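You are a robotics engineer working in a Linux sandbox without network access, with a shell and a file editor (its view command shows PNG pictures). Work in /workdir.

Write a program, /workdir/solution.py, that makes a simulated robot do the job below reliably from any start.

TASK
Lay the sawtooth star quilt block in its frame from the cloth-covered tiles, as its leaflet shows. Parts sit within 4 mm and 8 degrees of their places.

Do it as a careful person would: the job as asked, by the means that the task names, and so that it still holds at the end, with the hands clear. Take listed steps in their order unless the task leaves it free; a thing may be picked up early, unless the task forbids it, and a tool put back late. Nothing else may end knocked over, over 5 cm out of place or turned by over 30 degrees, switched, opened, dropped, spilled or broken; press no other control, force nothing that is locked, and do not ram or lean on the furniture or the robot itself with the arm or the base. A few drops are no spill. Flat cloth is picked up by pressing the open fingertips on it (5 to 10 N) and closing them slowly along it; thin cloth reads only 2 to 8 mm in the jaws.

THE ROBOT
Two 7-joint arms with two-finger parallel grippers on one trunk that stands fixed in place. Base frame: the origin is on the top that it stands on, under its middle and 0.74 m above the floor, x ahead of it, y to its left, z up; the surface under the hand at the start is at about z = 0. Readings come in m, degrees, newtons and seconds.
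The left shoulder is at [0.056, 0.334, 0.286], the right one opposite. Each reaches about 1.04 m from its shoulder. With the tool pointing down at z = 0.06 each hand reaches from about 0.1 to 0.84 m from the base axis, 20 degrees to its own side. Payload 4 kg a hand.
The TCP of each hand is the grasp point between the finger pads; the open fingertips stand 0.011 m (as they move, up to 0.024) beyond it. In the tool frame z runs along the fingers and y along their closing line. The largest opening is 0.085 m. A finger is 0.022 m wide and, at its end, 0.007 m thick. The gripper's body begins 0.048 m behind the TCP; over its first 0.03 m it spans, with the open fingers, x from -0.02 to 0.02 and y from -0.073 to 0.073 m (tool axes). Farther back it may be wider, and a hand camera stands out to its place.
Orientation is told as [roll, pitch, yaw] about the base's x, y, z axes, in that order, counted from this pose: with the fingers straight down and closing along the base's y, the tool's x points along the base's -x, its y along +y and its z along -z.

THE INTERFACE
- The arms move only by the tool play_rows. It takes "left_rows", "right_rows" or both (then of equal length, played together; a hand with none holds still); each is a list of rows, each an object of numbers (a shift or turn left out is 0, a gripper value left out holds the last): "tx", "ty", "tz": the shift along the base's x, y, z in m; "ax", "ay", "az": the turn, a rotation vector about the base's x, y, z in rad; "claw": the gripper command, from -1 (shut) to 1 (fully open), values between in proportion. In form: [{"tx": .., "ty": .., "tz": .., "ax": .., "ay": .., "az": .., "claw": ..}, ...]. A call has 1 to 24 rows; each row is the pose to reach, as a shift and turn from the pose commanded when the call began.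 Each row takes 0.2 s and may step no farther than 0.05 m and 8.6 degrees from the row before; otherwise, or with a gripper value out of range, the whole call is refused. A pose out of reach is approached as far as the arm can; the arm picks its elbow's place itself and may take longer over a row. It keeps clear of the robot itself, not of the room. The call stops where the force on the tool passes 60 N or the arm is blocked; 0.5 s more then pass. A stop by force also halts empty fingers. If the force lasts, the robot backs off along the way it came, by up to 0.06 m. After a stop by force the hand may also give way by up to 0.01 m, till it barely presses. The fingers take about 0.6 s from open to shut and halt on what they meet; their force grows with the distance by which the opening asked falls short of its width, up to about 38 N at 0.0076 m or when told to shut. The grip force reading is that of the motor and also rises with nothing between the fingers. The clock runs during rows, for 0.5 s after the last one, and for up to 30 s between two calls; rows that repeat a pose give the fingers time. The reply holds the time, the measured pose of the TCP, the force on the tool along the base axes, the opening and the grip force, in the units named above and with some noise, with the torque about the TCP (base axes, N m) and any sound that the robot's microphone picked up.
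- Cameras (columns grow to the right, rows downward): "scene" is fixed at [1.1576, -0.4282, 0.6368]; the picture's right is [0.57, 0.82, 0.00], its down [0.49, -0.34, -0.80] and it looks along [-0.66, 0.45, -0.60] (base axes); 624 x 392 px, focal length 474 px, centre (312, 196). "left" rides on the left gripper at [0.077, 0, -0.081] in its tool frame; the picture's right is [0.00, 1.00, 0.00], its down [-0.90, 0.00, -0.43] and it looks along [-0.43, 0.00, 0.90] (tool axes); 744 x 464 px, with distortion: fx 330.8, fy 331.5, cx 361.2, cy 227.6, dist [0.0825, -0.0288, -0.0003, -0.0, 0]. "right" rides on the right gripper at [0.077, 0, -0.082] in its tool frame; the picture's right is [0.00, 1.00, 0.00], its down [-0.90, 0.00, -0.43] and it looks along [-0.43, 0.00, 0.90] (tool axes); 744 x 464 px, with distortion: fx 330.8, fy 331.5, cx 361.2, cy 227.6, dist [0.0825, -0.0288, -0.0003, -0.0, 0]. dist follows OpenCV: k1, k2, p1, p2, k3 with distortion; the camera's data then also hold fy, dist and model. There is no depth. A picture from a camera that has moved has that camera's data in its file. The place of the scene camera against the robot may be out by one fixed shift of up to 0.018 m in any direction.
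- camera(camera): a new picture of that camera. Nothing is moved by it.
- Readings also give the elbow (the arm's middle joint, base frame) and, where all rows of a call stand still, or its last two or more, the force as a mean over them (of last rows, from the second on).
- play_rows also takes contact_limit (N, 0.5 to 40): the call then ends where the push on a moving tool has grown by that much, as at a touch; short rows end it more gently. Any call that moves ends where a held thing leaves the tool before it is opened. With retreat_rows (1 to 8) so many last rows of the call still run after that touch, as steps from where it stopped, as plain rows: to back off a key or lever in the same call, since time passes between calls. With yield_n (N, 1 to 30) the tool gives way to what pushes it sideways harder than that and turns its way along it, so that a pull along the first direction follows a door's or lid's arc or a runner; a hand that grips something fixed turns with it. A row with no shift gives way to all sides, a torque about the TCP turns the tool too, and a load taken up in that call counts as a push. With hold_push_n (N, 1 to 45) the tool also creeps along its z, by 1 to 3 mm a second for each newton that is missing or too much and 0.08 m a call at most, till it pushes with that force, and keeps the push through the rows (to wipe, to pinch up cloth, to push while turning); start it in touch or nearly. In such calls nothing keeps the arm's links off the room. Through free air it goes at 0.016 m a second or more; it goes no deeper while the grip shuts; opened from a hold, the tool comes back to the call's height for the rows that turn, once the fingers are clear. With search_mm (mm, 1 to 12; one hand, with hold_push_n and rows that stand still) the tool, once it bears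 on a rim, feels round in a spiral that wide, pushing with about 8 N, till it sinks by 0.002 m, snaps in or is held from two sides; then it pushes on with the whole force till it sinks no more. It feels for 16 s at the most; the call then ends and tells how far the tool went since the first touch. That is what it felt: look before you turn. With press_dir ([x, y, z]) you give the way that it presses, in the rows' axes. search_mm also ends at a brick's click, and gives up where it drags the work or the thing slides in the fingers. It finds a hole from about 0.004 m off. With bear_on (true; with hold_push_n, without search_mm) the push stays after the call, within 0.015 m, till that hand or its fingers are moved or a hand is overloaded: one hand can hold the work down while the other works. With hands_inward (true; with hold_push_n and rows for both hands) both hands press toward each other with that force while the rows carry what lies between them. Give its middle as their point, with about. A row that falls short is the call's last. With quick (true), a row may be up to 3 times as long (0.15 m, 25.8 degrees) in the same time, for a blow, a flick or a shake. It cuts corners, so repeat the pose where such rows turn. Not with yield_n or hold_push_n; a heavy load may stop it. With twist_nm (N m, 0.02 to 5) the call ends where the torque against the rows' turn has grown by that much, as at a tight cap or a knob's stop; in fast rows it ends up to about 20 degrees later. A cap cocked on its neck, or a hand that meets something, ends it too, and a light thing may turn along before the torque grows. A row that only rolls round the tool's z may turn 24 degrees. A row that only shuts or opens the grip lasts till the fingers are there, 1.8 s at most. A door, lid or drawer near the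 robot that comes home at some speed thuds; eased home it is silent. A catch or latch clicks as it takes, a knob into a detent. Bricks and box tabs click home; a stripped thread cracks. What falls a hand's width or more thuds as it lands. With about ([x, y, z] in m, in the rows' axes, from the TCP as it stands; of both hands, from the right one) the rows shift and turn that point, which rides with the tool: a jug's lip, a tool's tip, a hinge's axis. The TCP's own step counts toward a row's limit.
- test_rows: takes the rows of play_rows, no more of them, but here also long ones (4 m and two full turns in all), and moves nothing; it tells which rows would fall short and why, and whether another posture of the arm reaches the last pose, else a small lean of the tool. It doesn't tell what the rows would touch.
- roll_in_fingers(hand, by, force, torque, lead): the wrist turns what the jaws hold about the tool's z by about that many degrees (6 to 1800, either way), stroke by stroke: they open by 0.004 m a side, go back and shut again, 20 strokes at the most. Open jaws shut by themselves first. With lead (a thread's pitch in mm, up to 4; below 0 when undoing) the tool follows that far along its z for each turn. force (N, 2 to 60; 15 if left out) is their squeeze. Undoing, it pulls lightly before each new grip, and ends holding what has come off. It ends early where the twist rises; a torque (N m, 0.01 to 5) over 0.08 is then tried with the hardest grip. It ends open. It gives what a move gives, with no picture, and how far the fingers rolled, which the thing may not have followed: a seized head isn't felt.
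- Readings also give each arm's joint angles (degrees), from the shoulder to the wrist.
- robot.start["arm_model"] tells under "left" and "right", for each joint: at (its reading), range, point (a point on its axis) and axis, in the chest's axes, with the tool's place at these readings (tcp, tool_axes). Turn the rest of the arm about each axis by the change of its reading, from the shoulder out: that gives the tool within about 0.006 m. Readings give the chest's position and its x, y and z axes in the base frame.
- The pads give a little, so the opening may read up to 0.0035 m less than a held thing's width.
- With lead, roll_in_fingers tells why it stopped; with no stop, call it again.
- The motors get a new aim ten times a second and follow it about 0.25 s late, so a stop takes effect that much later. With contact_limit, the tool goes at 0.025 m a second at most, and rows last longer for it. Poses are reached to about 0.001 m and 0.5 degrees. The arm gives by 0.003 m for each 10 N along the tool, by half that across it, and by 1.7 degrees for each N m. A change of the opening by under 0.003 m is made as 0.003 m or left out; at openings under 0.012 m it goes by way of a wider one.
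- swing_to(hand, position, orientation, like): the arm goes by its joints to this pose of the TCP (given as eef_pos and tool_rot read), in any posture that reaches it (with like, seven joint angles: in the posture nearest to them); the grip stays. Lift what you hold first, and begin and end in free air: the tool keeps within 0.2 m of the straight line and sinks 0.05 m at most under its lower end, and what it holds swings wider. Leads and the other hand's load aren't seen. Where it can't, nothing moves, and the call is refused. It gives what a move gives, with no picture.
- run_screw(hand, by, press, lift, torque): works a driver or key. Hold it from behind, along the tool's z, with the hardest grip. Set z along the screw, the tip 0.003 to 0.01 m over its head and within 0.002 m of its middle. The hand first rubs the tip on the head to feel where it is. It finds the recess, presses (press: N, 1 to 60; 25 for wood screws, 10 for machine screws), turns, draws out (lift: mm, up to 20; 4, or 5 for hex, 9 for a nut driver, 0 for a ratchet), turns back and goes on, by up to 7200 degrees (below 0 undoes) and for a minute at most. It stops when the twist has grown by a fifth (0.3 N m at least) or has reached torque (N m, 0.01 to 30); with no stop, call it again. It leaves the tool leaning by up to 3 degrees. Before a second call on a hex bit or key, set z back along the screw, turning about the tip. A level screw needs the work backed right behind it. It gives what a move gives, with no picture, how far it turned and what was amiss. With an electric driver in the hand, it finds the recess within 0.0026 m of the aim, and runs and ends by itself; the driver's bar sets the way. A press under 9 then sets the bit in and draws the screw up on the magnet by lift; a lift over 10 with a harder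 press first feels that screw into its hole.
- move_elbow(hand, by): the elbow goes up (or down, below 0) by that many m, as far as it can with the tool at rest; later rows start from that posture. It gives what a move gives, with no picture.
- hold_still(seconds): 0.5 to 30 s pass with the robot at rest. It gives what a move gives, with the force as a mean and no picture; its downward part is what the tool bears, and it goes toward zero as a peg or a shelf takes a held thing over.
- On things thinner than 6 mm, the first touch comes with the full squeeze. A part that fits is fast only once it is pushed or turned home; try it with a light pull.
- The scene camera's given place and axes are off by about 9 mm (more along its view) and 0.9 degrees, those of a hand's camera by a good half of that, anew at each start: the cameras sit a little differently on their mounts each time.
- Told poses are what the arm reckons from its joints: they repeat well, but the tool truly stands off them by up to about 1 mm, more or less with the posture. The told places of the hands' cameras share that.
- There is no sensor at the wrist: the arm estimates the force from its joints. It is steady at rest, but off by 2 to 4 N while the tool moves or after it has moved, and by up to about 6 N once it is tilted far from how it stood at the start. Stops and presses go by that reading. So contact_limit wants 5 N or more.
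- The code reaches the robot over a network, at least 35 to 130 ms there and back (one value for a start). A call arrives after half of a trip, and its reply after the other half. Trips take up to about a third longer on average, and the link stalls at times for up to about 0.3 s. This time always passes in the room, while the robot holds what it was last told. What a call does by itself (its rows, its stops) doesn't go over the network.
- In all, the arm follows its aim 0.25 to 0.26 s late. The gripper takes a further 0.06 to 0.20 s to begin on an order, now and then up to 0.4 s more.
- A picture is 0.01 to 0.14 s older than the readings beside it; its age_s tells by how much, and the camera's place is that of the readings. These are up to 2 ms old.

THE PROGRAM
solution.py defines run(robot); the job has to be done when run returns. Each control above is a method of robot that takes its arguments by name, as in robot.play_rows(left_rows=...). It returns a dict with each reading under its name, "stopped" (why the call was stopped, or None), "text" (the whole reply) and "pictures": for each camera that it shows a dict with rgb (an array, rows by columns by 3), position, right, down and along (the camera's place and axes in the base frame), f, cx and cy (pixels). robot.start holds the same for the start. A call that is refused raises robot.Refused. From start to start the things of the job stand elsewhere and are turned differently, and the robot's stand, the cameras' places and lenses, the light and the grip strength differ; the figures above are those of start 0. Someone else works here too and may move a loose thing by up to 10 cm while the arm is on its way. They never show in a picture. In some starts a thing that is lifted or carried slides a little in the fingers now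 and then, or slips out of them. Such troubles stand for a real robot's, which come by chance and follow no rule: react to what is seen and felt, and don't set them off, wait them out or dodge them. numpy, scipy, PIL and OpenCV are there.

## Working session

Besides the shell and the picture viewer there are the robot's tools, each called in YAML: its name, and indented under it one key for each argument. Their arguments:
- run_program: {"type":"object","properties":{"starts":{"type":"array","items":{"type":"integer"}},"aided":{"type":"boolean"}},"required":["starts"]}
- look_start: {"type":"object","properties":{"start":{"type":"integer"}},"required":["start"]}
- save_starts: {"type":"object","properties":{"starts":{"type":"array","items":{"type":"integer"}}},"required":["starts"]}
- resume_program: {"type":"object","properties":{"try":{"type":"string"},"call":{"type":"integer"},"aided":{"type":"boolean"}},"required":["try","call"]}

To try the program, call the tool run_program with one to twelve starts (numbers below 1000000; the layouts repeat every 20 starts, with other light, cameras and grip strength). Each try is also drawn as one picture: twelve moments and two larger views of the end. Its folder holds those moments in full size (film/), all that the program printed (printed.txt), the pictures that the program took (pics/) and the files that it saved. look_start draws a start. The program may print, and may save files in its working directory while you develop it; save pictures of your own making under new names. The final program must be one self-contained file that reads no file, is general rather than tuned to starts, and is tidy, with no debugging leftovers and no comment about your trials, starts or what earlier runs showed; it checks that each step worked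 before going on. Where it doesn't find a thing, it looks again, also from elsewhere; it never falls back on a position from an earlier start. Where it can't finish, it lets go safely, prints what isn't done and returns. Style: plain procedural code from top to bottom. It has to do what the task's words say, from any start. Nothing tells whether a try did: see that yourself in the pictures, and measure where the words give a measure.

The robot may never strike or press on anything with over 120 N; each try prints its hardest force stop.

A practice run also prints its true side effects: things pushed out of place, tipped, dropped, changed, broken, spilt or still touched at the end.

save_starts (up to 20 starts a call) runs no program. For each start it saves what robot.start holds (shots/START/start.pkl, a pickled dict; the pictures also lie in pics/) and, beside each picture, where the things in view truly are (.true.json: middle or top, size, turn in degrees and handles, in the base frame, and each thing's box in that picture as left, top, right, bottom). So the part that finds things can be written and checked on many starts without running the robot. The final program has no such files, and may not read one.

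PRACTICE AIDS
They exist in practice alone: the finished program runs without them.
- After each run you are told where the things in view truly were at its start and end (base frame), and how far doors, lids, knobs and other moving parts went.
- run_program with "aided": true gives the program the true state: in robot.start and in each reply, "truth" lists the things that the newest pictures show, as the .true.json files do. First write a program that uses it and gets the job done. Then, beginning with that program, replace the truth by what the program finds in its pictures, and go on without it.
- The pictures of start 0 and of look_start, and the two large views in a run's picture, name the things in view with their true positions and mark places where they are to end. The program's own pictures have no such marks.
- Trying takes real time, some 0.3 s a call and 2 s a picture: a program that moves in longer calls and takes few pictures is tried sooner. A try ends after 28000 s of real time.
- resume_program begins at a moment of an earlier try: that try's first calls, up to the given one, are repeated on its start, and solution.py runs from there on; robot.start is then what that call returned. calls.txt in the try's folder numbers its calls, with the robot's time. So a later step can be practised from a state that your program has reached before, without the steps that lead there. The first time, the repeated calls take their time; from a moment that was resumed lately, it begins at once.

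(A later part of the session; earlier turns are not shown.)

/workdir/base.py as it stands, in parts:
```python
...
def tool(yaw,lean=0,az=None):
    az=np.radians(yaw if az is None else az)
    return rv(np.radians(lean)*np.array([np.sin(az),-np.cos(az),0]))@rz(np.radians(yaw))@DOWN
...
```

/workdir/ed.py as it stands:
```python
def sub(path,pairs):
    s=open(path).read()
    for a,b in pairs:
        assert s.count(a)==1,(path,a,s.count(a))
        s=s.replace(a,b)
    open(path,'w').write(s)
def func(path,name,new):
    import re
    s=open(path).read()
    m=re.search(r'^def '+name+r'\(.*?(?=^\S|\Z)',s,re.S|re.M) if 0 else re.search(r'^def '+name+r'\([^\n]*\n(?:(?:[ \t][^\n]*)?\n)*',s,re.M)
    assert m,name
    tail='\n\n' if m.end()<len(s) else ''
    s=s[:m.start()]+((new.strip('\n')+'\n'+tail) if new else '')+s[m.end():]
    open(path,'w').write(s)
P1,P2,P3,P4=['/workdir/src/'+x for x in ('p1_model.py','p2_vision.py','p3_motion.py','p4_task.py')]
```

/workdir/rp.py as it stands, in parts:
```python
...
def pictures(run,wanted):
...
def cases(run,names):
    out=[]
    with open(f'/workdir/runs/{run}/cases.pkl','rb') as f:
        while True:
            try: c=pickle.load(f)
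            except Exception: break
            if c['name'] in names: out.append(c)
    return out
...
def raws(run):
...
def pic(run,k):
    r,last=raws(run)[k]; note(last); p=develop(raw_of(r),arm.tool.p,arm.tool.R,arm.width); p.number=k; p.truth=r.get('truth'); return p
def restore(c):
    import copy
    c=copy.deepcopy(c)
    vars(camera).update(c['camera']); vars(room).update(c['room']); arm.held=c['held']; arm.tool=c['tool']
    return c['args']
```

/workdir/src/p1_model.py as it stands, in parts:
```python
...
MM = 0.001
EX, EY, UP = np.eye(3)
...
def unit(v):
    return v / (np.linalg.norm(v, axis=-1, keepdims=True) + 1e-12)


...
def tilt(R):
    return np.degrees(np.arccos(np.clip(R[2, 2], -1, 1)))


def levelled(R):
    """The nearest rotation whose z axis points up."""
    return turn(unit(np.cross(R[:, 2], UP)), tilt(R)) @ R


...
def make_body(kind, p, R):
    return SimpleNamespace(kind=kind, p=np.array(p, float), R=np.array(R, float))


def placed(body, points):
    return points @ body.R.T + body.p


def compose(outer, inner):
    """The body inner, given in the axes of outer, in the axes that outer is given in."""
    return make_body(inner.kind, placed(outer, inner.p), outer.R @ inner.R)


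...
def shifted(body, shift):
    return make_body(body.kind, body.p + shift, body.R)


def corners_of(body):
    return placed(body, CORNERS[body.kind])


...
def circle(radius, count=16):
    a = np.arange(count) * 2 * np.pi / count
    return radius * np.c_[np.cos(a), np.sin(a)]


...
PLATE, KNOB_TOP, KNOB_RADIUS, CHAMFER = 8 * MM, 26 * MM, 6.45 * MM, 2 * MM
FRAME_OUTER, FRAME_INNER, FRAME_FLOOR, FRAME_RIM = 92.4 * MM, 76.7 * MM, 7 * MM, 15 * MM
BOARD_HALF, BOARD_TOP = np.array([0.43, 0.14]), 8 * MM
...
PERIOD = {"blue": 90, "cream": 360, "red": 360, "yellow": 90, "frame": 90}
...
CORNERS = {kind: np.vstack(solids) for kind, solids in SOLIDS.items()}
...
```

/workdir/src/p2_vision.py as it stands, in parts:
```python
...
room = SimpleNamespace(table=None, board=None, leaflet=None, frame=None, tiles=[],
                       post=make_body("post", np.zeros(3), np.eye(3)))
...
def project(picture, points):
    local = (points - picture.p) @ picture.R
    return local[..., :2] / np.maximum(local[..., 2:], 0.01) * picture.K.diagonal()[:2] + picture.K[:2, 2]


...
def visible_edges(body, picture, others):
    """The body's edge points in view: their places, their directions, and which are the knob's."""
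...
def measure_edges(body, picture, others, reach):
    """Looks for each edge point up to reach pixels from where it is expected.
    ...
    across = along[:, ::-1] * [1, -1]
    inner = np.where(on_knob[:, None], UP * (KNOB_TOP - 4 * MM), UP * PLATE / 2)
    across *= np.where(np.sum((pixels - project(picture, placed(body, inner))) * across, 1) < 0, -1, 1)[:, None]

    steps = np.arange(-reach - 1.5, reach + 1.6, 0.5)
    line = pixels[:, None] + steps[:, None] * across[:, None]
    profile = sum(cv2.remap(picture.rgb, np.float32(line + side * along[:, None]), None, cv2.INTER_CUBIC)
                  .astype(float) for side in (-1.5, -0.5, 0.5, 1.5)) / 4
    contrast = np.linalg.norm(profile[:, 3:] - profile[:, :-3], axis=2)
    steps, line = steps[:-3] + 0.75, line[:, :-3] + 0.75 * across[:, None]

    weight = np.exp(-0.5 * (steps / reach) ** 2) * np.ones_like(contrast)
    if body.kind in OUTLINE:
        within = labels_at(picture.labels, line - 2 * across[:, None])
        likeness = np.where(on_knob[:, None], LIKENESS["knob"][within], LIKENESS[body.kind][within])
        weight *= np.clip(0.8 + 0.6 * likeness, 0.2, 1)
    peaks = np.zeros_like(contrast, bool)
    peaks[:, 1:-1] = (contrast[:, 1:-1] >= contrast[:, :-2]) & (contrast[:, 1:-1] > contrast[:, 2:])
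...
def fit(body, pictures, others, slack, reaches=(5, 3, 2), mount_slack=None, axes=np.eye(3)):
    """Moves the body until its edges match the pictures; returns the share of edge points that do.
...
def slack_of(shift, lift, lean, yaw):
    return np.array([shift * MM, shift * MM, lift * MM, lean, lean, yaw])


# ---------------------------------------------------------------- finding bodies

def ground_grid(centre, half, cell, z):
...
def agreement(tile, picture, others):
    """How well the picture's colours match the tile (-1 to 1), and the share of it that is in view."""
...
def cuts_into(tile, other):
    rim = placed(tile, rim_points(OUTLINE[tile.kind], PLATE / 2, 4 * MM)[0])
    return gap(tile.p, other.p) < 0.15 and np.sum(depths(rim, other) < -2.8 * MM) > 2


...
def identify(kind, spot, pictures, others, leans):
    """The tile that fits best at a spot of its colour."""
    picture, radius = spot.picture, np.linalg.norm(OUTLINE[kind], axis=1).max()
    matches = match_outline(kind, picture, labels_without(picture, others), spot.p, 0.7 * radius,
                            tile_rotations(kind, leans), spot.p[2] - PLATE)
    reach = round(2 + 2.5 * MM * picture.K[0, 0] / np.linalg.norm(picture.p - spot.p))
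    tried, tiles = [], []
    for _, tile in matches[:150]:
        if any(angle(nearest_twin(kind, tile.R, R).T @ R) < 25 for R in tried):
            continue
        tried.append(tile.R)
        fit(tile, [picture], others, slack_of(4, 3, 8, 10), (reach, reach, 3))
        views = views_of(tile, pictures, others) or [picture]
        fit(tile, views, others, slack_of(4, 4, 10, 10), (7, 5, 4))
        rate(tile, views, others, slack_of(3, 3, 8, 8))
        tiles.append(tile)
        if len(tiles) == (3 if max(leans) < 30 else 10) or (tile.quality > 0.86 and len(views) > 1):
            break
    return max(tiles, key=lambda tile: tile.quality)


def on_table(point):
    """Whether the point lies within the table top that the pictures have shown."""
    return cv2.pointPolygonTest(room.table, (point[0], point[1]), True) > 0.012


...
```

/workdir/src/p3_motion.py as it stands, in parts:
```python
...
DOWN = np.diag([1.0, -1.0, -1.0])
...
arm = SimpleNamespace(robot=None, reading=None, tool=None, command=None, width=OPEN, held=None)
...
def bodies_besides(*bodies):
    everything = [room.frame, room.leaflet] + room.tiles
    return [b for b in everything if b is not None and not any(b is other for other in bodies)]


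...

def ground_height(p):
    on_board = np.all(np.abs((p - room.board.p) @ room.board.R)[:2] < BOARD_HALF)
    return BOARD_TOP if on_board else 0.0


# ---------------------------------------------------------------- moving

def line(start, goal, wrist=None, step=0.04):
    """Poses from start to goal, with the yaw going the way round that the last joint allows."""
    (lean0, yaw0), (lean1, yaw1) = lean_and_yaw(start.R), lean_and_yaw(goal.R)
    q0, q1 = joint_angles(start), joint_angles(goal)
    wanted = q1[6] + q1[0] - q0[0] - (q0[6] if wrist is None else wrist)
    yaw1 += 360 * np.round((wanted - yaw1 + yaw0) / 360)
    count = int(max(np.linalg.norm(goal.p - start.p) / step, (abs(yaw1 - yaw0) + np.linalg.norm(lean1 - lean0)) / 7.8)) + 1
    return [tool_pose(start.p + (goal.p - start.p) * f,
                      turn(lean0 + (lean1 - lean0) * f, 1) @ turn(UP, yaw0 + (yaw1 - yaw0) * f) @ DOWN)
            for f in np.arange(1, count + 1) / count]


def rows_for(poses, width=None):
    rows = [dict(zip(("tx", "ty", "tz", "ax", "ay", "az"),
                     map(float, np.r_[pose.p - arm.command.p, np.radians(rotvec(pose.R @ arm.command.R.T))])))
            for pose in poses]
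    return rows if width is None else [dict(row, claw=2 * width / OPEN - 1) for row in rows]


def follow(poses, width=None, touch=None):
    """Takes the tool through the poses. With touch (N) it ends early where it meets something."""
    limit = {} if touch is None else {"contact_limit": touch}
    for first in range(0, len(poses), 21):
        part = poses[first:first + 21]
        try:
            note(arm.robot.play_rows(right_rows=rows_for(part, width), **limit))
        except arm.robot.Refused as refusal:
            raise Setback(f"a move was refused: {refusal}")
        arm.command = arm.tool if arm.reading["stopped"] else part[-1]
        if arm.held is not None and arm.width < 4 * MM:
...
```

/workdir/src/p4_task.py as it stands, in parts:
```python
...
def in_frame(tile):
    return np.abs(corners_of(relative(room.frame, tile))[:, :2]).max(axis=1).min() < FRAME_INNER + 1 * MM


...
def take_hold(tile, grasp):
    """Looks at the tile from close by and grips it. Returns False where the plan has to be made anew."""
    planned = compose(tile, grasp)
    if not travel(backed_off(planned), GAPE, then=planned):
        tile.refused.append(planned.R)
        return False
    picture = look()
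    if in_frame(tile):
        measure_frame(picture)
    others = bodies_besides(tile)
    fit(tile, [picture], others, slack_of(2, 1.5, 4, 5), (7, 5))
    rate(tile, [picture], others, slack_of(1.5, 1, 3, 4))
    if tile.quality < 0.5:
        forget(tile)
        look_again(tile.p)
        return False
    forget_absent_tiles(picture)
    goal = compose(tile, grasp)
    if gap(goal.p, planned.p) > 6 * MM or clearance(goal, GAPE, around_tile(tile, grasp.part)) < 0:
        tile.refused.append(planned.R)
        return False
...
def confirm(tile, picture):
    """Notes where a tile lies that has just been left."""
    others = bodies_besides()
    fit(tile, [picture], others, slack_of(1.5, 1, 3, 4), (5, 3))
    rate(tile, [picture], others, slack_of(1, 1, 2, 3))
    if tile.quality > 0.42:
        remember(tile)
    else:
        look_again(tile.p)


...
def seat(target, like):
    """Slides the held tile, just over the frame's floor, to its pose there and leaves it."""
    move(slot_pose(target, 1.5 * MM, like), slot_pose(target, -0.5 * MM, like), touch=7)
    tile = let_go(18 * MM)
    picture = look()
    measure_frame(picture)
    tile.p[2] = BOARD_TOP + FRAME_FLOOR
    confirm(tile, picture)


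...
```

```bash
cd /workdir; cat > t27.py <<'E'
import sys
exec(open('rp.py').read())
ims=[]
for run,ks in (('008_start6',(55,63,68,77)),('008_start7',(57,60,69,72))):
    for c in cases(run,['confirm']):
        args=restore(c); tile=args[0]; k=args[1]
        if k not in ks: continue
        p=pic(run,k); others=bodies_besides()
        level=min((0, BOARD_TOP, BOARD_TOP + FRAME_FLOOR), key=lambda z: abs(z - tile.p[2]))
        flat=make_body(tile.kind,[*tile.p[:2],level],levelled(tile.R)); s2=fit(flat,[p],others,slack_of(2,.01,.01,4),(5,3,2,2))
        K=3
        im=cv2.resize(p.rgb[...,::-1],None,fx=K,fy=K,interpolation=cv2.INTER_CUBIC)
        X=visible_edges(flat,p,others)[0]
        for q in (project(p,placed(flat,X))+.5)*K: cv2.circle(im,(int(q[0]),int(q[1])),2,(0,255,0),-1)
        u=project(p,placed(flat,PLATE*UP))*K
        im=cv2.getRectSubPix(im,(450,450),(float(u[0]),float(u[1])))
        cv2.putText(im,f'{run[-1]} {k} {s2:.2f}',(5,20),0,0.7,(255,255,0),2); ims.append(im)
cv2.imwrite('v/a.png',np.vstack([np.hstack(ims[:4]),np.hstack(ims[4:])]))
E
timeout 500 python t27.py
```

```text
(no output)
```

View /workdir/v/a.png

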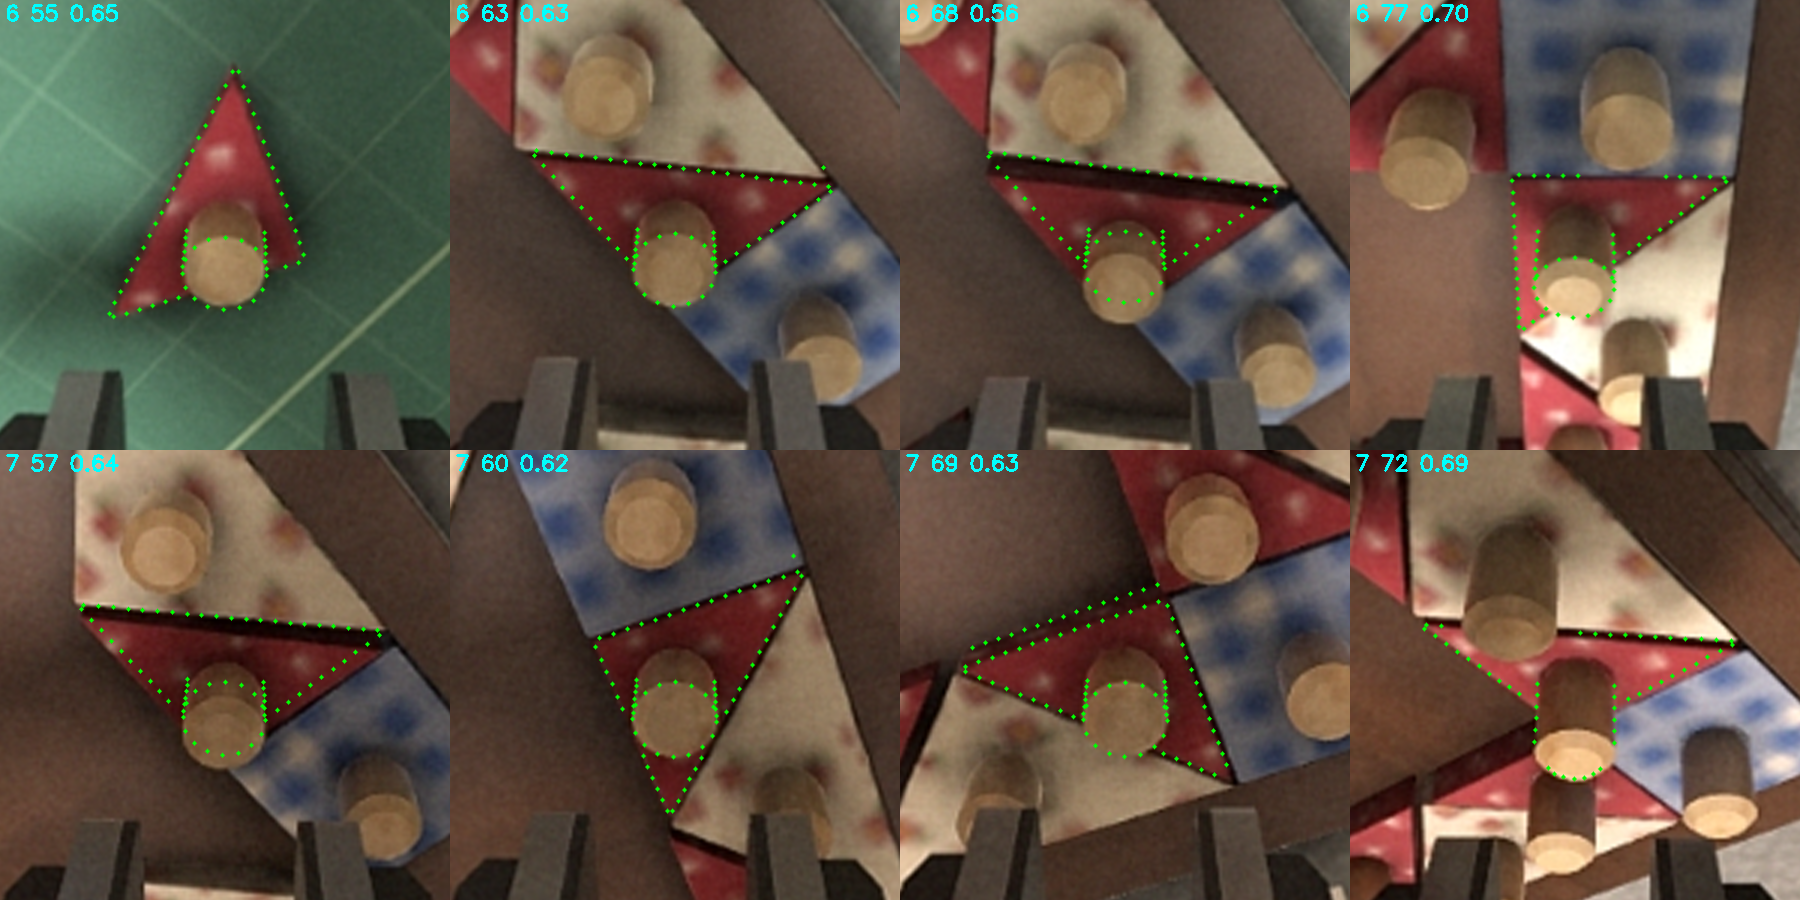

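```bash
cd /workdir; python - <<'E'
exec(open('ed.py').read())
sub(P2,[("""    contrast = np.linalg.norm(profile[:, 3:] - profile[:, :-3], axis=2)
""","""    change = profile[:, :-3] - profile[:, 3:]
    contrast = np.linalg.norm(change, axis=2)
    if body.kind == "red":
        # A bright neighbour's edge would outshine that of the dark cloth, which the fall in redness marks.
        contrast = np.where(on_knob[:, None], contrast, 1.4 * np.maximum(change @ [1, -1, 0], 0))
""")])
E
timeout 550 python t26.py confirm 008_start6 008_start7 008_start8 008_start5 | grep red
```

```text
start6 42 red F t0 0 free 0.97 flat 0.97 t1.0 dz0.3
start6 45 red F t0 0 free 0.97 flat 0.94 | free [-0.1 -0.7  0.4] y-0.2 t1.5 | flat [-0.1 -0.4  0. ] y-0.1 t0.0 | true 0
start6 48 red F t0 0 free 0.99 flat 0.97 | free [ 0.2 -1.   0.1] y0.2 t1.3 | flat [ 0.1 -1.  -0. ] y0.4 t0.0 | true 0
start6 55 red   t0 0 free 0.99 flat 0.85 t0.8 dz-3.6
start6 63 red F t0 0 free 0.99 flat 0.99 t1.4 dz-0.2
start6 68 red F t0 0 free 0.95 flat 0.96 t1.3 dz0.2
start6 71 red F t0 0 free 0.90 flat 0.89 | free [ 1.2 -0.4  0.8] y0.0 t0.5 | flat [ 0.8 -0.7  0. ] y-0.0 t0.0 | true 0
start6 74 red F t0 0 free 0.86 flat 0.85 | free [ 0.3 -0.6  0.1] y0.0 t1.1 | flat [ 0.3 -0.7  0. ] y0.2 t0.0 | true 0
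start6 77 red F t0 0 free 0.94 flat 0.91 | free [-0.7 -0.5 -0.2] y-0.2 t0.8 | flat [-0.4 -0.6 -0. ] y-0.2 t0.0 | true 0
start6 84 red   t0 0 free 0.99 flat 0.98 | free [ 0.7 -0.7  0.2] y-0.9 t0.9 | flat [ 0.6 -0.8  0. ] y-0.9 t0.0 | true 0
start6 89 red F t0 0 free 0.99 flat 0.97 t1.3 dz-0.2
start6 92 red F t0 0 free 0.94 flat 0.92 | free [ 1.7 -0.9  0.4] y0.4 t0.9 | flat [ 1.8 -1.1  0. ] y0.3 t0.0 | true 0
start6 115 red F t0 0 free 0.98 flat 0.91 t1.8 dz-0.1
start7 45 red F t0 0 free 0.97 flat 0.97 | free [-0.   0.3 -0.1] y-0.6 t0.3 | flat [-0.1  0.3 -0. ] y-0.6 t0.0 | true 0
start7 51 red F t0 0 free 0.90 flat 0.91 t0.7 dz1.0
start7 54 red F t0 0 free 0.99 flat 0.99 | free [-0.6 -0.1 -0.5] y0.2 t1.1 | flat [-0.5 -0.  -0. ] y0.3 t0.0 | true 0
start7 57 red F t0 0 free 0.77 flat 0.77 | free [-0.3 -0.   0. ] y-0.2 t1.1 | flat [-0.3 -0.1  0. ] y-0.2 t0.0 | true 0
start7 60 red F t0 0 free 0.99 flat 0.97 | free [-0.1  0.3  0. ] y-0.3 t0.4 | flat [-0.1  0.3 -0. ] y-0.3 t0.0 | true 0
start7 63 red F t0 0 free 0.97 flat 0.97 | free [ 0.2 -1.1 -0.6] y0.7 t0.8 | flat [ 0.2 -0.5 -0. ] y0.6 t0.0 | true 0
start7 66 red F t0 0 free 0.94 flat 0.97 | free [ 0.3 -0.9 -0.5] y0.0 t1.2 | flat [ 0.1 -0.7 -0. ] y0.4 t0.0 | true 0
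start7 69 red F t0 0 free 0.97 flat 0.97 | free [-0.  -0.2  0.1] y0.0 t0.6 | flat [-0.1 -0.3  0. ] y-0.0 t0.0 | true 0
start7 72 red F t0 0 free 0.98 flat 0.94 t0.5 dz-0.2
start8 48 red F t0 0 free 0.88 flat 0.88 | free [0.1 0.4 1. ] y-0.3 t1.1 | flat [ 0.4 -0.   0. ] y-0.3 t0.0 | true 0
start8 51 red F t0 0 free 0.99 flat 0.96 | free [-0.3 -0.4  0.3] y-0.7 t1.2 | flat [-0.3 -0.7  0. ] y-0.7 t0.0 | true 0
start8 54 red F t0 0 free 0.93 flat 0.96 | free [ 0.1 -0.2  1. ] y-0.2 t0.5 | flat [-0.3 -0.5  0. ] y-0.1 t0.0 | true 0
start8 57 red F t0 0 free 1.00 flat 0.97 | free [-0.9 -0.1  0.1] y0.7 t1.7 | flat [-1.1 -0.   0. ] y0.3 t0.0 | true 0
start8 60 red F t0 0 free 1.00 flat 0.99 | free [-0.8 -1.1 -0.3] y-0.2 t1.4 | flat [-0.8 -1.1 -0. ] y-0.0 t0.0 | true 0
start8 63 red F t0 0 free 0.99 flat 0.99 | free [0.  0.3 0.7] y-0.0 t0.8 | flat [-0.1  0.7  0. ] y-0.0 t0.0 | true 0
start8 66 red F t0 0 free 0.99 flat 0.99 | free [ 0.1 -0.5  0.6] y0.2 t0.9 | flat [ 0.1 -0.7  0. ] y0.2 t0.0 | true 0
start8 69 red   t0 3 free 0.95 flat 0.96 | free [ 0.2 -0.2  1. ] y-0.5 t0.4 | flat [-0.1 -1.1  0. ] y-0.6 t0.0 | true 0
start8 74 red F t0 0 free 0.99 flat 0.97 | free [-0.3 -0.7  0.3] y0.1 t1.2 | flat [-0.3 -0.9  0. ] y0.2 t0.0 | true 0
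start8 77 red F t0 0 free 1.00 flat 1.00 | free [-0.6 -0.1  0.2] y0.3 t0.5 | flat [-0.6 -0.1  0. ] y0.3 t0.0 | true 0
start8 80 red F t0 0 free 0.99 flat 0.96 | free [-0.4  0.4  0.9] y-0.1 t0.9 | flat [-0.1  0.1  0. ] y-0.1 t0.0 | true 0
start8 83 red F t0 0 free 0.97 flat 0.94 | free [-1.8  0.4 -0.4] y-0.6 t0.8 | flat [-1.4  0.3 -0. ] y-0.5 t0.0 | true 0
start8 86 red F t0 0 free 0.93 flat 0.93 | free [ 0.3 -0.9 -0.3] y1.2 t1.2 | flat [ 0.2 -0.7 -0. ] y0.5 t0.0 | true 0
start8 89 red F t0 0 free 0.94 flat 0.94 | free [0.6 0.4 0. ] y-0.5 t1.2 | flat [0.7 0.2 0. ] y0.3 t0.0 | true 0
start8 96 red   t0 2 free 1.00 flat 0.70 | free [-0.5  0.4  3.4] y-0.4 t0.5 | flat [-0.9  0.8  8. ] y-0.1 t0.0 | true 0
start8 101 red F t0 0 free 1.00 flat 1.00 | free [ 0.5 -0.3  0.5] y-0.4 t1.0 | flat [ 0.4 -0.5  0. ] y-0.4 t0.0 | true 0
start8 104 red F t0 0 free 0.99 flat 1.00 | free [-0.1 -0.7  0.3] y-0.7 t1.1 | flat [-0.1 -0.8  0. ] y-0.3 t0.0 | true 0
start8 107 red F t0 0 free 0.80 flat 0.77 | free [ 0.6 -0.   0.4] y-0.6 t1.2 | flat [ 0.6 -0.3  0. ] y-0.4 t0.0 | true 0
start5 58 red F t0 0 free 0.99 flat 0.99 t1.0 dz0.0
start5 61 red F t0 0 free 1.00 flat 1.00 t0.8 dz-0.1
start5 64 red F t0 0 free 1.00 flat 1.00 t0.8 dz-0.3
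start5 70 red F t0 0 free 1.00 flat 1.00 | free [-0.3  0.3  0. ] y0.5 t0.5 | flat [-0.3  0.3 -0. ] y0.5 t0.0 | true 0
start5 73 red F t0 0 free 0.99 flat 0.99 | free [ 0.  -0.4 -0.3] y-0.5 t1.1 | flat [ 0.  -0.4 -0. ] y-0.6 t0.0 | true 0
start5 76 red F t0 0 free 0.93 flat 0.93 | free [ 0.2  0.7 -0. ] y-0.4 t0.2 | flat [0.2 0.7 0. ] y-0.4 t0.0 | true 0
start5 79 red F t0 0 free 0.99 flat 0.99 | free [-0.1  0.7 -0.2] y-0.3 t0.6 | flat [ 0.1  0.6 -0. ] y-0.2 t0.0 | true 0
start5 82 red F t0 0 free 0.99 flat 0.99 | free [ 0.  -0.1  0.2] y-0.7 t0.4 | flat [ 0.  -0.1  0. ] y-0.7 t0.0 | true 0
start5 85 red F t0 0 free 1.00 flat 1.00 | free [ 0.2 -0.9 -0.1] y-0.1 t1.0 | flat [ 0.1 -0.8 -0. ] y-0.3 t0.0 | true 0
start5 88 red F t0 0 free 1.00 flat 0.99 t0.7 dz-0.1
```

```bash
cd /workdir; python - <<'E'
exec(open('ed.py').read())
func(P3,'ground_height','')
func(P2,'rate','''
def ground_height(p):
    """The height of what lies under a point: the frame's floor, the board or the table."""
    if np.all(np.abs((p - room.frame.p) @ room.frame.R)[:2] < FRAME_INNER):
        return BOARD_TOP + FRAME_FLOOR
    return BOARD_TOP if np.all(np.abs((p - room.board.p) @ room.board.R)[:2] < BOARD_HALF) else 0.0


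def laid_flat(tile, way=UP):
    """The tile flat on the ground, to which it comes along this way."""
    return make_body(tile.kind, tile.p + way * (ground_height(tile.p) - tile.p[2]) / way[2], levelled(tile.R))


def rate(tile, pictures, others, slack):
    """Fits the tile to the pictures and notes how well it matches them, from 0 to 1."""
    share = fit(tile, pictures, others, slack, (3, 2))
    if tilt(tile.R) < 9:
        flat = laid_flat(tile, unit(pictures[0].p - tile.p))
        flat_share = fit(flat, pictures, others, FLAT_SLACK, (3, 2))
        nearly_flat = tilt(tile.R) < 4 and abs(flat.p[2] - tile.p[2]) < 3 * MM
        if flat_share > share - (0.25 if nearly_flat else 0.06):
            tile.p, tile.R, share = flat.p, flat.R, flat_share
    colours, in_view = np.transpose([agreement(tile, picture, others) for picture in pictures])
    resting = -4 * MM < corners_of(tile)[:, 2].min() < 0.036 and on_table(tile.p)
    tile.quality = share * np.clip(colours.mean() / 0.68, 0, 1) * min(1, in_view.max() / 0.6) * resting
    tile.quality *= 0.75 if tilt(tile.R) > 100 and len(pictures) == 1 else 1
    tile.quality *= 0.6 if any(cuts_into(tile, other) for other in others) else 1
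    tile.views = pictures


def refit(tile, picture, others):
    """Corrects a tile's place from one close picture, which tells little of its height and its tilt."""
    slack = FLAT_SLACK if tilt(tile.R) < 1 else slack_of(2, 0.25, 1.5, 4)
    fit(tile, [picture], others, slack, (7, 5))
    rate(tile, [picture], others, slack)
''')
sub(P2,[("""    return np.array([shift * MM, shift * MM, lift * MM, lean, lean, yaw])
""","""    return np.array([shift * MM, shift * MM, lift * MM, lean, lean, yaw])


FLAT_SLACK = slack_of(2, 0.01, 0.01, 4)
""")])
sub(P4,[("""    others = bodies_besides(tile)
    fit(tile, [picture], others, slack_of(2, 1.5, 4, 5), (7, 5))
    rate(tile, [picture], others, slack_of(1.5, 1, 3, 4))
""","""    refit(tile, picture, bodies_besides(tile))
"""),
("""    others = bodies_besides()
    fit(tile, [picture], others, slack_of(1.5, 1, 3, 4), (5, 3))
    rate(tile, [picture], others, slack_of(1, 1, 2, 3))
    if tile.quality > 0.42:
""","""    tile = laid_flat(tile) if tilt(tile.R) < 40 else tile
    refit(tile, picture, bodies_besides())
    if tile.quality > 0.6:
"""),
("""    tile.p[2] = BOARD_TOP + FRAME_FLOOR
""","")])
E
cat > t28.py <<'E'
# refit on the recorded take_hold / confirm cases
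import sys
exec(open('rp.py').read())
names={'large square tile':'yellow','small square tile':'blue','small triangle tile':'red','large triangle tile':'cream'}
def mid(b): return placed(b,(CORNERS[b.kind].min(0)+CORNERS[b.kind].max(0))/2)
def err(b,t):
    return np.r_[np.round((mid(b)-t['centre'])*1e3,1),(np.degrees(np.arctan2(b.R[1,0],b.R[0,0]))-t['yaw']+PERIOD[b.kind]/2)%PERIOD[b.kind]-PERIOD[b.kind]/2,tilt(b.R)-t['tilt']].round(1)
for run in sys.argv[2:]:
    E=[];Q=[]
    for c in cases(run,[sys.argv[1]]):
        args=restore(c); tile=args[0]
        k=args[1] if sys.argv[1]=='confirm' else c['pic']+1
        if k not in raws(run): continue
        p=pic(run,k)
        if np.linalg.norm(p.p-tile.p)>0.25: continue
        others=[b for b in bodies_besides() if np.linalg.norm(b.p-tile.p)>1e-6]
        T=sorted([t for t in p.truth or [] if names.get(t['name'])==tile.kind and np.linalg.norm(mid(tile)-t['centre'])<0.015],key=lambda t:np.linalg.norm(mid(tile)-t['centre']))
        t0=tilt(tile.R); e0=err(tile,T[0]) if T else None
        if sys.argv[1]=='confirm' and t0<40: tile=laid_flat(tile)
        refit(tile,p,others); Q.append(tile.quality)
        e=err(tile,T[0]) if T else None
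        if T: E.append(e)
        if tile.quality<0.75 or t0>1 or (T and np.abs(e).max()>1.6): print(run[-6:],k,tile.kind,'F' if in_frame(tile) else ' ',f't0 {t0:.0f} q{tile.quality:.2f}',e0,e)
    print(run,len(Q),'q',np.round(np.mean(Q),2),'err',np.round(np.median(E,0),1),np.round(np.std(E,0),1))
E
(timeout 550 python t28.py confirm 008_start{0,2,5,6,7,8} > v/o1.txt &  timeout 550 python t28.py take_hold 008_start{0,2,5,6,7,8} > v/o2.txt; wait); cat v/o1.txt; echo; cat v/o2.txt
```

```text
start0 21 blue F t0 0 q0.73 [-0.4 -0.8 -0.  -0.4  0.1] [-0.2 -0.7 -0.  -0.3  0. ]
start0 51 red   t0 38 q0.96 None None
008_start0 16 q 0.93 err [-0.3 -0.3  0.  -0.3  0. ] [0.3 0.3 0.  0.3 0. ]
start2 27 blue F t0 0 q0.74 [ 0.2 -1.4 -0.  -0.   0.3] [ 0.4 -0.4  0.   0.2  0. ]
start2 72 red   t0 28 q1.00 [-3.6  7.2 -1.3 -6.  28.2] [-0.2 -0.1  0.  -0.3  0. ]
008_start2 21 q 0.95 err [ 0.2  0.1  0.  -0.1  0. ] [0.5 0.4 0.  0.2 0. ]
start5 37 cream   t0 4 q0.93 [ 0.1 -0.2  2.2 -0.   3.9] [0.4 0.3 0.  0.3 0. ]
start5 76 red F t0 0 q0.68 [1.3 0.2 0.  0.3 0.1] [ 0.2  0.7 -0.  -0.4  0. ]
008_start5 21 q 0.93 err [0.  0.3 0.  0.  0. ] [0.3 0.4 0.  0.4 0. ]
start6 55 red   t0 0 q0.72 None None
start6 92 red F t0 0 q0.92 [ 1.4 -1.1 -0.  -0.1  0.1] [ 1.8 -1.1  0.   0.3  0. ]
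start6 95 yellow F t0 0 q0.77 [ 0.5  0.2 -0.   0.   0.1] [ 0.5  1.8 -0.  -0.2  0. ]
008_start6 23 q 0.92 err [ 0.5 -0.7  0.   0.   0. ] [0.5 0.7 0.  0.3 0. ]
start7 18 blue F t0 0 q0.75 [-1.1  0.2 -0.  -0.   0.1] [-0.8  0.1  0.   0.1  0. ]
start7 27 blue F t0 0 q0.72 [ 0.3 -1.  -0.  -1.1  0.1] [ 0.2 -1.1  0.  -0.3  0. ]
008_start7 19 q 0.91 err [-0.1 -0.3  0.  -0.1  0. ] [0.4 0.4 0.  0.3 0. ]
start8 69 red   t0 3 q0.96 [ 0.1 -1.4 -0.1 -1.6  3.4] [-0.1 -1.   0.  -0.7  0. ]
start8 96 red   t0 2 q1.00 [-0.1  0.3  4.   0.1  1.9] [-0.3 -0.2  0.  -0.2  0. ]
008_start8 28 q 0.94 err [-0.3 -0.2  0.  -0.2  0. ] [0.5 0.4 0.  0.3 0. ]

start0 28 blue   t0 14 q0.97 [ 0.2  0.2  1.3 -0.7  0.1] [-0.2  0.2  1.1 -0.9  0.3]
start0 49 red   t0 82 q0.59 None None
start0 57 red   t0 17 q0.99 [-1.5  0.7  1.4 -0.4 -0.1] [-0.7  0.1  1.5 -0.3 -0.2]
start0 75 red   t0 107 q0.47 [-0.9  0.2 -0.5 -0.1  0.8] [-0.2 -0.3 -0.4 -0.7  0.7]
start0 75 red   t0 107 q0.47 [-0.9  0.2 -0.5 -0.1  0.8] [-0.2 -0.3 -0.4 -0.7  0.7]
008_start0 19 q 0.89 err [-0.2 -0.2  0.  -0.3  0. ] [0.4 0.4 0.5 0.3 0.2]
start2 25 blue   t0 20 q0.91 [ 0.8  0.5  1.8  1.8 -0.3] [ 1.2  0.4  1.8  1.9 -0.2]
start2 34 cream   t0 1 q0.99 [0.2 0.1 1.8 0.1 1.4] [ 0.3 -0.   0.   0.2  0. ]
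start2 46 red F t0 4 q1.00 None None
start2 49 red F t0 6 q0.99 None None
start2 58 red   t0 21 q1.00 [ 0.3  0.5  1.1 -0.3 -0.3] [ 0.1 -0.7  0.9 -0.2  0.5]
start2 70 red   t0 91 q0.66 [-0.3 -0.1 -0.6 -0.3  0.5] [-0.4 -0.1 -0.4  0.2 -0.4]
start2 70 red   t0 91 q0.66 [-0.3 -0.1 -0.6 -0.3  0.5] [-0.4 -0.1 -0.4  0.2 -0.4]
008_start2 25 q 0.95 err [ 0.1  0.1  0.  -0.1  0. ] [0.6 0.4 0.4 0.5 0.2]
start5 22 blue   t0 13 q1.00 [ 0.1  0.2 -0.  -0.9 -0.2] [-0.1 -0.4 -0.  -0.8  0.4]
start5 25 blue   t0 20 q0.93 [ 0.5  0.2  0.5 -0.7 -0.7] [ 0.2 -0.3  0.6 -0.8 -0.5]
start5 35 cream   t0 15 q0.98 [ 0.8  0.5 -0.3 -0.7 -0.6] [ 0.8 -0.1 -0.3 -0.4 -0.1]
start5 41 cream   t0 10 q0.99 [-0.2 -0.3  0.8  0.4 -0.4] [ 0.3 -0.3  0.9  0.4 -0.4]
start5 59 red F t0 4 q1.00 None None
start5 62 red F t0 4 q1.00 None None
start5 74 red   t0 24 q0.94 [ 0.6 -0.2  1.1  0.1 -0.8] [ 0.7 -0.3  1.   0.4 -2.1]
start5 77 red   t0 14 q0.98 [ 0.1  0.2  0.9  0.4 -0.3] [0.7 0.2 0.7 0.1 0.2]
008_start5 26 q 0.97 err [-0.2 -0.1  0.  -0.1  0. ] [0.5 0.4 0.3 0.3 0.5]
start6 28 cream   t0 1 q0.97 [ 0.4 -0.4  1.3  0.   1. ] [ 0.6 -0.3  0.   0.2  0. ]
start6 43 red   t0 0 q0.62 [ 0.7 -0.4  0.2 -0.3  0. ] [ 0.6 -0.6  0.  -1.3  0. ]
start6 58 blue F t0 18 q0.93 [ 1.3 -0.6  1.4  0.3 -0.8] [ 1.2 -0.6  1.3  0.3  0.2]
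start6 64 red F t0 2 q0.96 None None
start6 87 red F t0 2 q0.87 None None
start6 113 red F t0 5 q0.96 None None
008_start6 23 q 0.94 err [ 0.6 -0.5  0.   0.   0. ] [0.4 0.4 0.3 0.4 0. ]
start7 22 blue   t0 14 q0.95 [-0.3  0.6  1.  -0.3  0.5] [-0.3 -0.   1.  -0.6  0.5]
start7 25 blue   t0 16 q0.94 [-0.3  0.4  0.4  2.1  0.4] [-0.4  0.5  0.3  2.3  0.6]
008_start7 19 q 0.95 err [-0.4  0.   0.   0.   0. ] [0.3 0.3 0.2 0.6 0.2]
start8 31 cream   t0 0 q0.00 None None
start8 49 red F t0 5 q0.97 [ 0.2  1.6  1.9 -0.3  4.8] [-0.2  0.  -0.  -0.1  0. ]
start8 55 red F t0 7 q1.00 [ 1.6 -0.3  1.9  0.   6.6] [-0.1 -0.1  0.  -0.2  0. ]
start8 64 red F t0 6 q0.96 [-0.1 -1.2  2.  -0.7  5.9] [ 0.7 -0.3  0.   0.2  0. ]
start8 67 red   t0 14 q0.93 [-0.5  0.1  1.4 -0.5 -0.6] [-0.2  0.6  1.6 -1.  -1.3]
start8 72 red F t0 4 q0.97 [-0.2  0.5  1.   0.3  4. ] [-0.6 -0.5 -0.  -0.5  0. ]
start8 75 red F t0 5 q1.00 [-0.2  2.1 -0.2 -0.2  4.6] [-0.6 -0.4  0.   0.4  0. ]
start8 90 red F t0 5 q1.00 [-0.4  1.8  0.5 -4.   5. ] [-0.5 -0.1  0.   0.3  0. ]
start8 102 red F t0 5 q1.00 [ 0.5  1.2  1.4 -0.   5.1] [ 0.4 -0.3 -0.  -0.3  0. ]
start8 105 red F t0 7 q0.76 [-0.2  1.4  1.4 -0.4  7.4] [-0.1 -0.7  0.  -0.6  0. ]
008_start8 29 q 0.9 err [-0.4 -0.4  0.  -0.2  0. ] [0.5 0.4 0.3 0.4 0.2]
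```

```bash
cd /workdir; python - <<'E'
exec(open('ed.py').read())
func(P2,'refit','''
def refit(tile, picture, others):
    """Corrects a tile's place from one close picture, which tells little of its height and its tilt."""
    slack = FLAT_SLACK if tilt(tile.R) < 1 else slack_of(2, 0.25, 1.5, 4)
    farther = shifted(tile, 0)
    fit(farther, [picture], others, slack, (8, 5))
    for guess in (tile, farther):
        rate(guess, [picture], others, slack)
    if farther.quality > tile.quality:
        vars(tile).update(vars(farther))
''')
sub(P2,[("""    tile.quality *= 0.75 if tilt(tile.R) > 100 and len(pictures) == 1 else 1
""",""),
("""        rate(tile, views, others, slack_of(3, 3, 8, 8))
""","""        rate(tile, views, others, slack_of(3, 3, 8, 8))
        tile.quality *= 0.75 if tilt(tile.R) > 100 and len(views) == 1 else 1
""")])
E
cat > t29.py <<'E'
# in-hand fit: share against an assumed slide, on real held pictures; reference = truth-based pose
import sys
exec(open('rp.py').read())
names={'large square tile':'yellow','small square tile':'blue','small triangle tile':'red','large triangle tile':'cream'}
def mid(b): return placed(b,(CORNERS[b.kind].min(0)+CORNERS[b.kind].max(0))/2)
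for run in sys.argv[1:]:
    for c in cases(run,['measure_held_tile']):
        restore(c); p=pic(run,c['args'][0]); e=compose(p.tool,arm.held)
        T=[t for t in p.truth or [] if names.get(t['name'])==e.kind and np.linalg.norm(mid(e)-t['centre'])<0.02]
        if not T or T[0]['tilt']>3: continue
        e.R=levelled(e.R); e.p+=T[0]['centre']-mid(e)
        closing=p.tool.R[:,1]; along=unit(e.R[:,2]-closing*(closing@e.R[:,2])); axes=np.c_[np.cross(closing,along),closing,along]
        firm=np.array([1.5*MM,0.6*MM,0.05*MM,0.1,0.15,4]); out=[]
        sight=unit(placed(e,PLATE*UP)-p.p)
        for s in (-4,-2,-1,0,1,2,4):
            t=shifted(e,sight*s*MM/abs(sight[2])); fit(t,[p],[],firm,(6,4),axes=axes); sh=fit(t,[p],[],firm,(3,2),axes=axes); out.append(f'{sh:.2f}')
        t=shifted(e,0); L=np.array([2*MM,0.6*MM,3*MM,0.1,0.15,4]); fit(t,[p],[],L,(6,4),axes=axes); sh=fit(t,[p],[],L,(3,2,2),axes=axes)
        print(run[-2:],p.number,e.kind,f'lean{tilt(DOWN@arm.held.R):.0f}',' '.join(out),f'| free z {(t.p-e.p)[2]*1e3:.1f} {sh:.2f}',len(visible_edges(t,p,[])[0]))
E
timeout 550 python t29.py 008_start{5,6,7,8}
```

```text
t5 17 blue lean0 0.62 0.66 0.73 0.66 0.62 0.61 0.60 | free z 0.7 0.71 63
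t5 20 blue lean0 0.55 0.71 0.69 0.80 0.68 0.67 0.63 | free z 1.2 0.69 49
t5 23 blue lean10 0.59 0.79 0.83 0.83 0.77 0.75 0.54 | free z 0.9 0.83 52
t5 26 blue lean10 0.57 0.60 0.68 0.78 0.78 0.63 0.53 | free z -0.0 0.76 49
t5 30 blue lean10 0.59 0.57 0.64 0.78 0.76 0.60 0.59 | free z -0.4 0.76 50
t5 33 cream lean30 0.81 0.89 0.96 0.94 0.88 0.71 0.82 | free z 0.5 0.96 48
t5 36 cream lean55 0.73 0.70 0.73 0.71 0.61 0.65 0.54 | free z 3.1 0.73 30
t5 39 cream lean0 0.75 0.77 0.80 0.77 0.72 0.69 0.69 | free z 0.8 0.79 86
t5 42 cream lean20 0.87 0.87 0.62 0.62 0.75 0.81 0.65 | free z 3.4 0.83 53
t5 48 cream lean45 0.82 0.87 0.97 0.97 0.87 0.67 0.75 | free z 0.9 0.90 30
t5 54 cream lean0 0.63 0.73 0.78 0.81 0.79 0.79 0.75 | free z -0.2 0.83 86
t5 69 red lean0 0.70 0.70 0.83 0.80 0.83 0.79 0.72 | free z -0.6 0.80 46
t5 72 red lean0 0.65 0.82 0.91 0.82 0.82 0.67 0.69 | free z 0.4 0.82 34
t5 75 red lean20 0.53 0.49 0.53 0.62 0.60 0.56 0.39 | free z -0.8 0.60 60
t5 78 red lean0 0.56 0.62 0.59 0.62 0.70 0.72 0.66 | free z -0.4 0.71 42
t5 81 red lean0 0.54 0.53 0.70 0.72 0.67 0.63 0.55 | free z -0.0 0.70 43
t5 84 red lean0 0.57 0.67 0.68 0.69 0.75 0.69 0.65 | free z -1.4 0.69 39
t5 90 yellow lean20 0.79 0.92 1.00 0.79 0.76 0.74 0.72 | free z 1.2 1.00 84
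t6 17 blue lean0 0.65 0.71 0.63 0.69 0.67 0.64 0.53 | free z 0.9 0.59 51
t6 20 blue lean0 0.73 0.78 0.86 0.92 0.80 0.84 0.75 | free z 0.6 0.88 51
t6 23 blue lean10 0.41 0.80 0.78 0.72 0.83 0.60 0.55 | free z 1.9 0.78 54
t6 26 blue lean10 0.65 0.62 0.73 0.80 0.73 0.70 0.71 | free z -0.0 0.81 54
t6 29 cream lean30 0.71 0.97 0.97 0.97 0.89 0.71 0.95 | free z 0.7 0.97 36
t6 32 cream lean20 0.82 0.72 0.93 0.93 0.92 0.66 0.75 | free z 5.3 0.81 59
t6 35 cream lean40 0.88 1.00 0.98 0.97 0.95 0.81 0.55 | free z 1.5 1.00 41
t6 38 cream lean20 0.90 0.76 0.58 0.76 0.71 0.76 0.84 | free z 3.7 0.90 42
t6 44 red lean0 0.59 0.74 0.76 0.68 0.68 0.68 0.54 | free z 5.6 0.62 37
t6 47 red lean0 0.71 0.72 0.86 0.86 0.83 0.72 0.59 | free z 0.3 0.89 36
t6 59 blue lean10 0.57 0.75 0.84 0.87 0.80 0.69 0.63 | free z 0.1 0.85 55
t6 70 red lean0 0.71 0.77 0.75 0.75 0.61 0.61 0.47 | free z 0.8 0.75 36
t6 73 red lean10 0.46 0.46 0.58 0.67 0.71 0.63 0.67 | free z -0.7 0.69 38
t6 76 red lean10 0.49 0.52 0.51 0.63 0.63 0.53 0.43 | free z -0.6 0.60 43
t6 79 red lean10 0.46 0.51 0.60 0.60 0.56 0.54 0.45 | free z -0.2 0.58 43
t6 91 red lean10 0.51 0.52 0.61 0.72 0.70 0.63 0.65 | free z -0.6 0.70 47
t6 94 yellow lean20 0.77 0.73 0.96 0.90 0.71 0.72 0.70 | free z 0.7 0.98 91
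t7 17 blue lean0 0.66 0.71 0.76 0.79 0.76 0.67 0.65 | free z 0.7 0.78 76
t7 20 blue lean10 0.58 0.81 0.83 0.86 0.74 0.69 0.76 | free z 0.2 0.85 71
t7 23 blue lean10 0.50 0.60 0.74 0.77 0.74 0.72 0.55 | free z -0.2 0.81 54
t7 26 blue lean20 0.59 0.65 0.73 0.74 0.64 0.65 0.66 | free z 0.2 0.72 74
t7 29 cream lean10 0.65 0.70 0.70 0.68 0.68 0.76 0.54 | free z 4.5 0.80 69
t7 32 cream lean30 0.83 0.96 0.98 0.98 0.86 0.59 0.77 | free z 0.9 0.98 51
t7 35 cream lean40 0.71 1.00 1.00 1.00 1.00 0.82 0.63 | free z 0.5 1.00 35
t7 38 cream lean45 0.82 0.97 0.95 0.97 0.95 0.90 0.70 | free z 0.4 0.95 38
t7 41 cream lean10 0.78 0.72 0.77 0.83 0.66 0.64 0.48 | free z 1.0 0.80 60
t7 44 red lean0 0.55 0.67 0.67 0.73 0.70 0.59 0.64 | free z 0.0 0.73 42
t7 53 red lean0 0.63 0.64 0.72 0.76 0.78 0.76 0.64 | free z -1.2 0.78 54
t7 56 red lean0 0.52 0.73 0.77 0.73 0.65 0.68 0.64 | free z -0.9 0.70 55
t7 59 red lean0 0.56 0.59 0.67 0.70 0.74 0.62 0.62 | free z -0.5 0.72 42
t7 62 red lean10 0.44 0.50 0.56 0.62 0.60 0.49 0.45 | free z -0.2 0.60 42
t7 65 red lean10 0.48 0.50 0.55 0.56 0.56 0.50 0.52 | free z 0.3 0.59 59
t7 68 red lean0 0.56 0.66 0.64 0.71 0.68 0.65 0.61 | free z -0.9 0.68 34
t7 74 yellow lean20 0.73 0.72 1.00 1.00 0.65 0.70 0.73 | free z 0.7 1.00 87
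t8 17 blue lean0 0.77 0.78 0.81 0.84 0.78 0.72 0.72 | free z 0.4 0.82 62
t8 20 blue lean0 0.52 0.65 0.72 0.74 0.67 0.71 0.62 | free z 0.5 0.65 51
t8 23 blue lean10 0.69 0.79 0.67 0.83 0.79 0.71 0.68 | free z 2.7 0.78 55
t8 26 blue lean0 0.71 0.79 0.79 0.79 0.78 0.69 0.71 | free z 1.2 0.83 53
t8 29 cream lean20 0.73 0.92 0.97 0.77 0.67 0.62 0.54 | free z 1.7 0.92 39
t8 35 cream lean30 0.86 0.95 1.00 1.00 0.96 0.89 0.88 | free z 0.1 1.00 44
t8 38 cream lean40 0.74 0.91 0.97 0.97 0.94 0.89 0.69 | free z 0.2 0.97 35
t8 41 cream lean45 0.83 1.00 1.00 0.97 0.97 0.89 0.68 | free z 1.0 1.00 36
t8 44 cream lean0 0.69 0.77 0.75 0.77 0.66 0.67 0.60 | free z 0.8 0.75 88
t8 47 red lean0 0.62 0.69 0.71 0.68 0.63 0.64 0.61 | free z 1.1 0.76 34
t8 50 red lean0 0.36 0.54 0.60 0.67 0.73 0.62 0.61 | free z -2.3 0.70 37
t8 53 red lean0 0.35 0.65 0.62 0.57 0.56 0.56 0.57 | free z 1.4 0.65 35
t8 56 red lean0 0.49 0.56 0.62 0.71 0.76 0.73 0.60 | free z -1.3 0.78 45
t8 59 red lean0 0.50 0.72 0.61 0.75 0.72 0.61 0.63 | free z -0.4 0.72 36
t8 62 red lean0 0.73 0.71 0.59 0.52 0.46 0.48 0.45 | free z 5.6 0.88 26
t8 65 red lean0 0.43 0.61 0.74 0.71 0.68 0.73 0.55 | free z 0.4 0.71 38
t8 68 red lean20 0.49 0.45 0.50 0.66 0.57 0.43 0.39 | free z -0.4 0.66 44
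t8 73 red lean0 0.41 0.76 0.81 0.70 0.73 0.73 0.58 | free z -0.7 0.79 38
t8 79 red lean0 0.43 0.49 0.58 0.64 0.68 0.65 0.49 | free z -1.2 0.68 38
t8 82 red lean10 0.50 0.51 0.56 0.65 0.58 0.63 0.47 | free z -0.4 0.63 43
t8 85 red lean20 0.35 0.32 0.37 0.46 0.53 0.49 0.37 | free z -1.1 0.53 59
t8 88 red lean20 0.35 0.37 0.40 0.42 0.48 0.43 0.38 | free z -1.3 0.48 60
t8 91 red lean10 0.66 0.86 0.86 0.78 0.75 0.81 0.68 | free z -0.3 0.78 36
t8 93 red lean16 0.75 0.76 0.80 0.80 0.80 0.62 0.63 | free z -3.2 0.59 27
t8 94 red lean16 0.88 0.67 0.76 0.76 0.72 0.64 0.72 | free z 1.8 0.67 24
t8 100 red lean0 0.54 0.80 0.80 0.86 0.89 0.80 0.69 | free z -0.7 0.89 35
t8 103 red lean0 0.40 0.64 0.69 0.72 0.71 0.72 0.71 | free z -2.6 0.73 37
t8 109 yellow lean10 0.67 0.73 0.75 0.69 0.53 0.60 0.56 | free z 1.0 0.75 97
```

```bash
cd /workdir; cat > t30.py <<'E'
import sys
exec(open('rp.py').read())
names={'large square tile':'yellow','small square tile':'blue','small triangle tile':'red','large triangle tile':'cream'}
def mid(b): return placed(b,(CORNERS[b.kind].min(0)+CORNERS[b.kind].max(0))/2)
ims=[]
for run,ks in (('008_start5',(17,42,75,81)),('008_start6',(38,76,44,17)),('008_start8',(53,62,85,109))):
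    for c in cases(run,['measure_held_tile']):
        if c['args'][0] not in ks: continue
        restore(c); p=pic(run,c['args'][0]); e=compose(p.tool,arm.held)
        T=[t for t in p.truth or [] if names.get(t['name'])==e.kind and np.linalg.norm(mid(e)-t['centre'])<0.02]
        e.R=levelled(e.R); e.p+=T[0]['centre']-mid(e)
        closing=p.tool.R[:,1]; along=unit(e.R[:,2]-closing*(closing@e.R[:,2])); axes=np.c_[np.cross(closing,along),closing,along]
        firm=np.array([1.5*MM,0.6*MM,0.05*MM,0.1,0.15,4])
        t=shifted(e,0); fit(t,[p],[],firm,(6,4),axes=axes); sh=fit(t,[p],[],firm,(3,2),axes=axes)
        K=2.4 if e.kind in('red','blue') else 1.7
        im=cv2.resize(p.rgb[...,::-1],None,fx=K,fy=K,interpolation=cv2.INTER_CUBIC)
        X=visible_edges(t,p,[])[0]
        pts,normals,_=measure_edges(t,p,[],2)
        err=np.sum((placed(t,pts)-p.p)@p.R*normals,axis=1)
        good={tuple(np.round(x,6)) for x,e_ in zip(pts,err) if abs(e_)<1.1}
        for x,q in zip(X,(project(p,placed(t,X))+.5)*K): cv2.circle(im,(int(q[0]),int(q[1])),2,(0,255,0) if tuple(np.round(x,6)) in good else (255,0,255),-1)
        u=project(p,placed(t,PLATE*UP))*K
        im=cv2.getRectSubPix(im,(450,400),(float(u[0]),float(u[1])))
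        cv2.putText(im,f'{run[-1]} {p.number} {sh:.2f}',(5,20),0,0.7,(255,255,0),2); ims.append(im)
cv2.imwrite('v/a.png',np.vstack([np.hstack(ims[i:i+4]) for i in (0,4,8)]))
E
timeout 500 python t30.py
```

```text
(no output)
```

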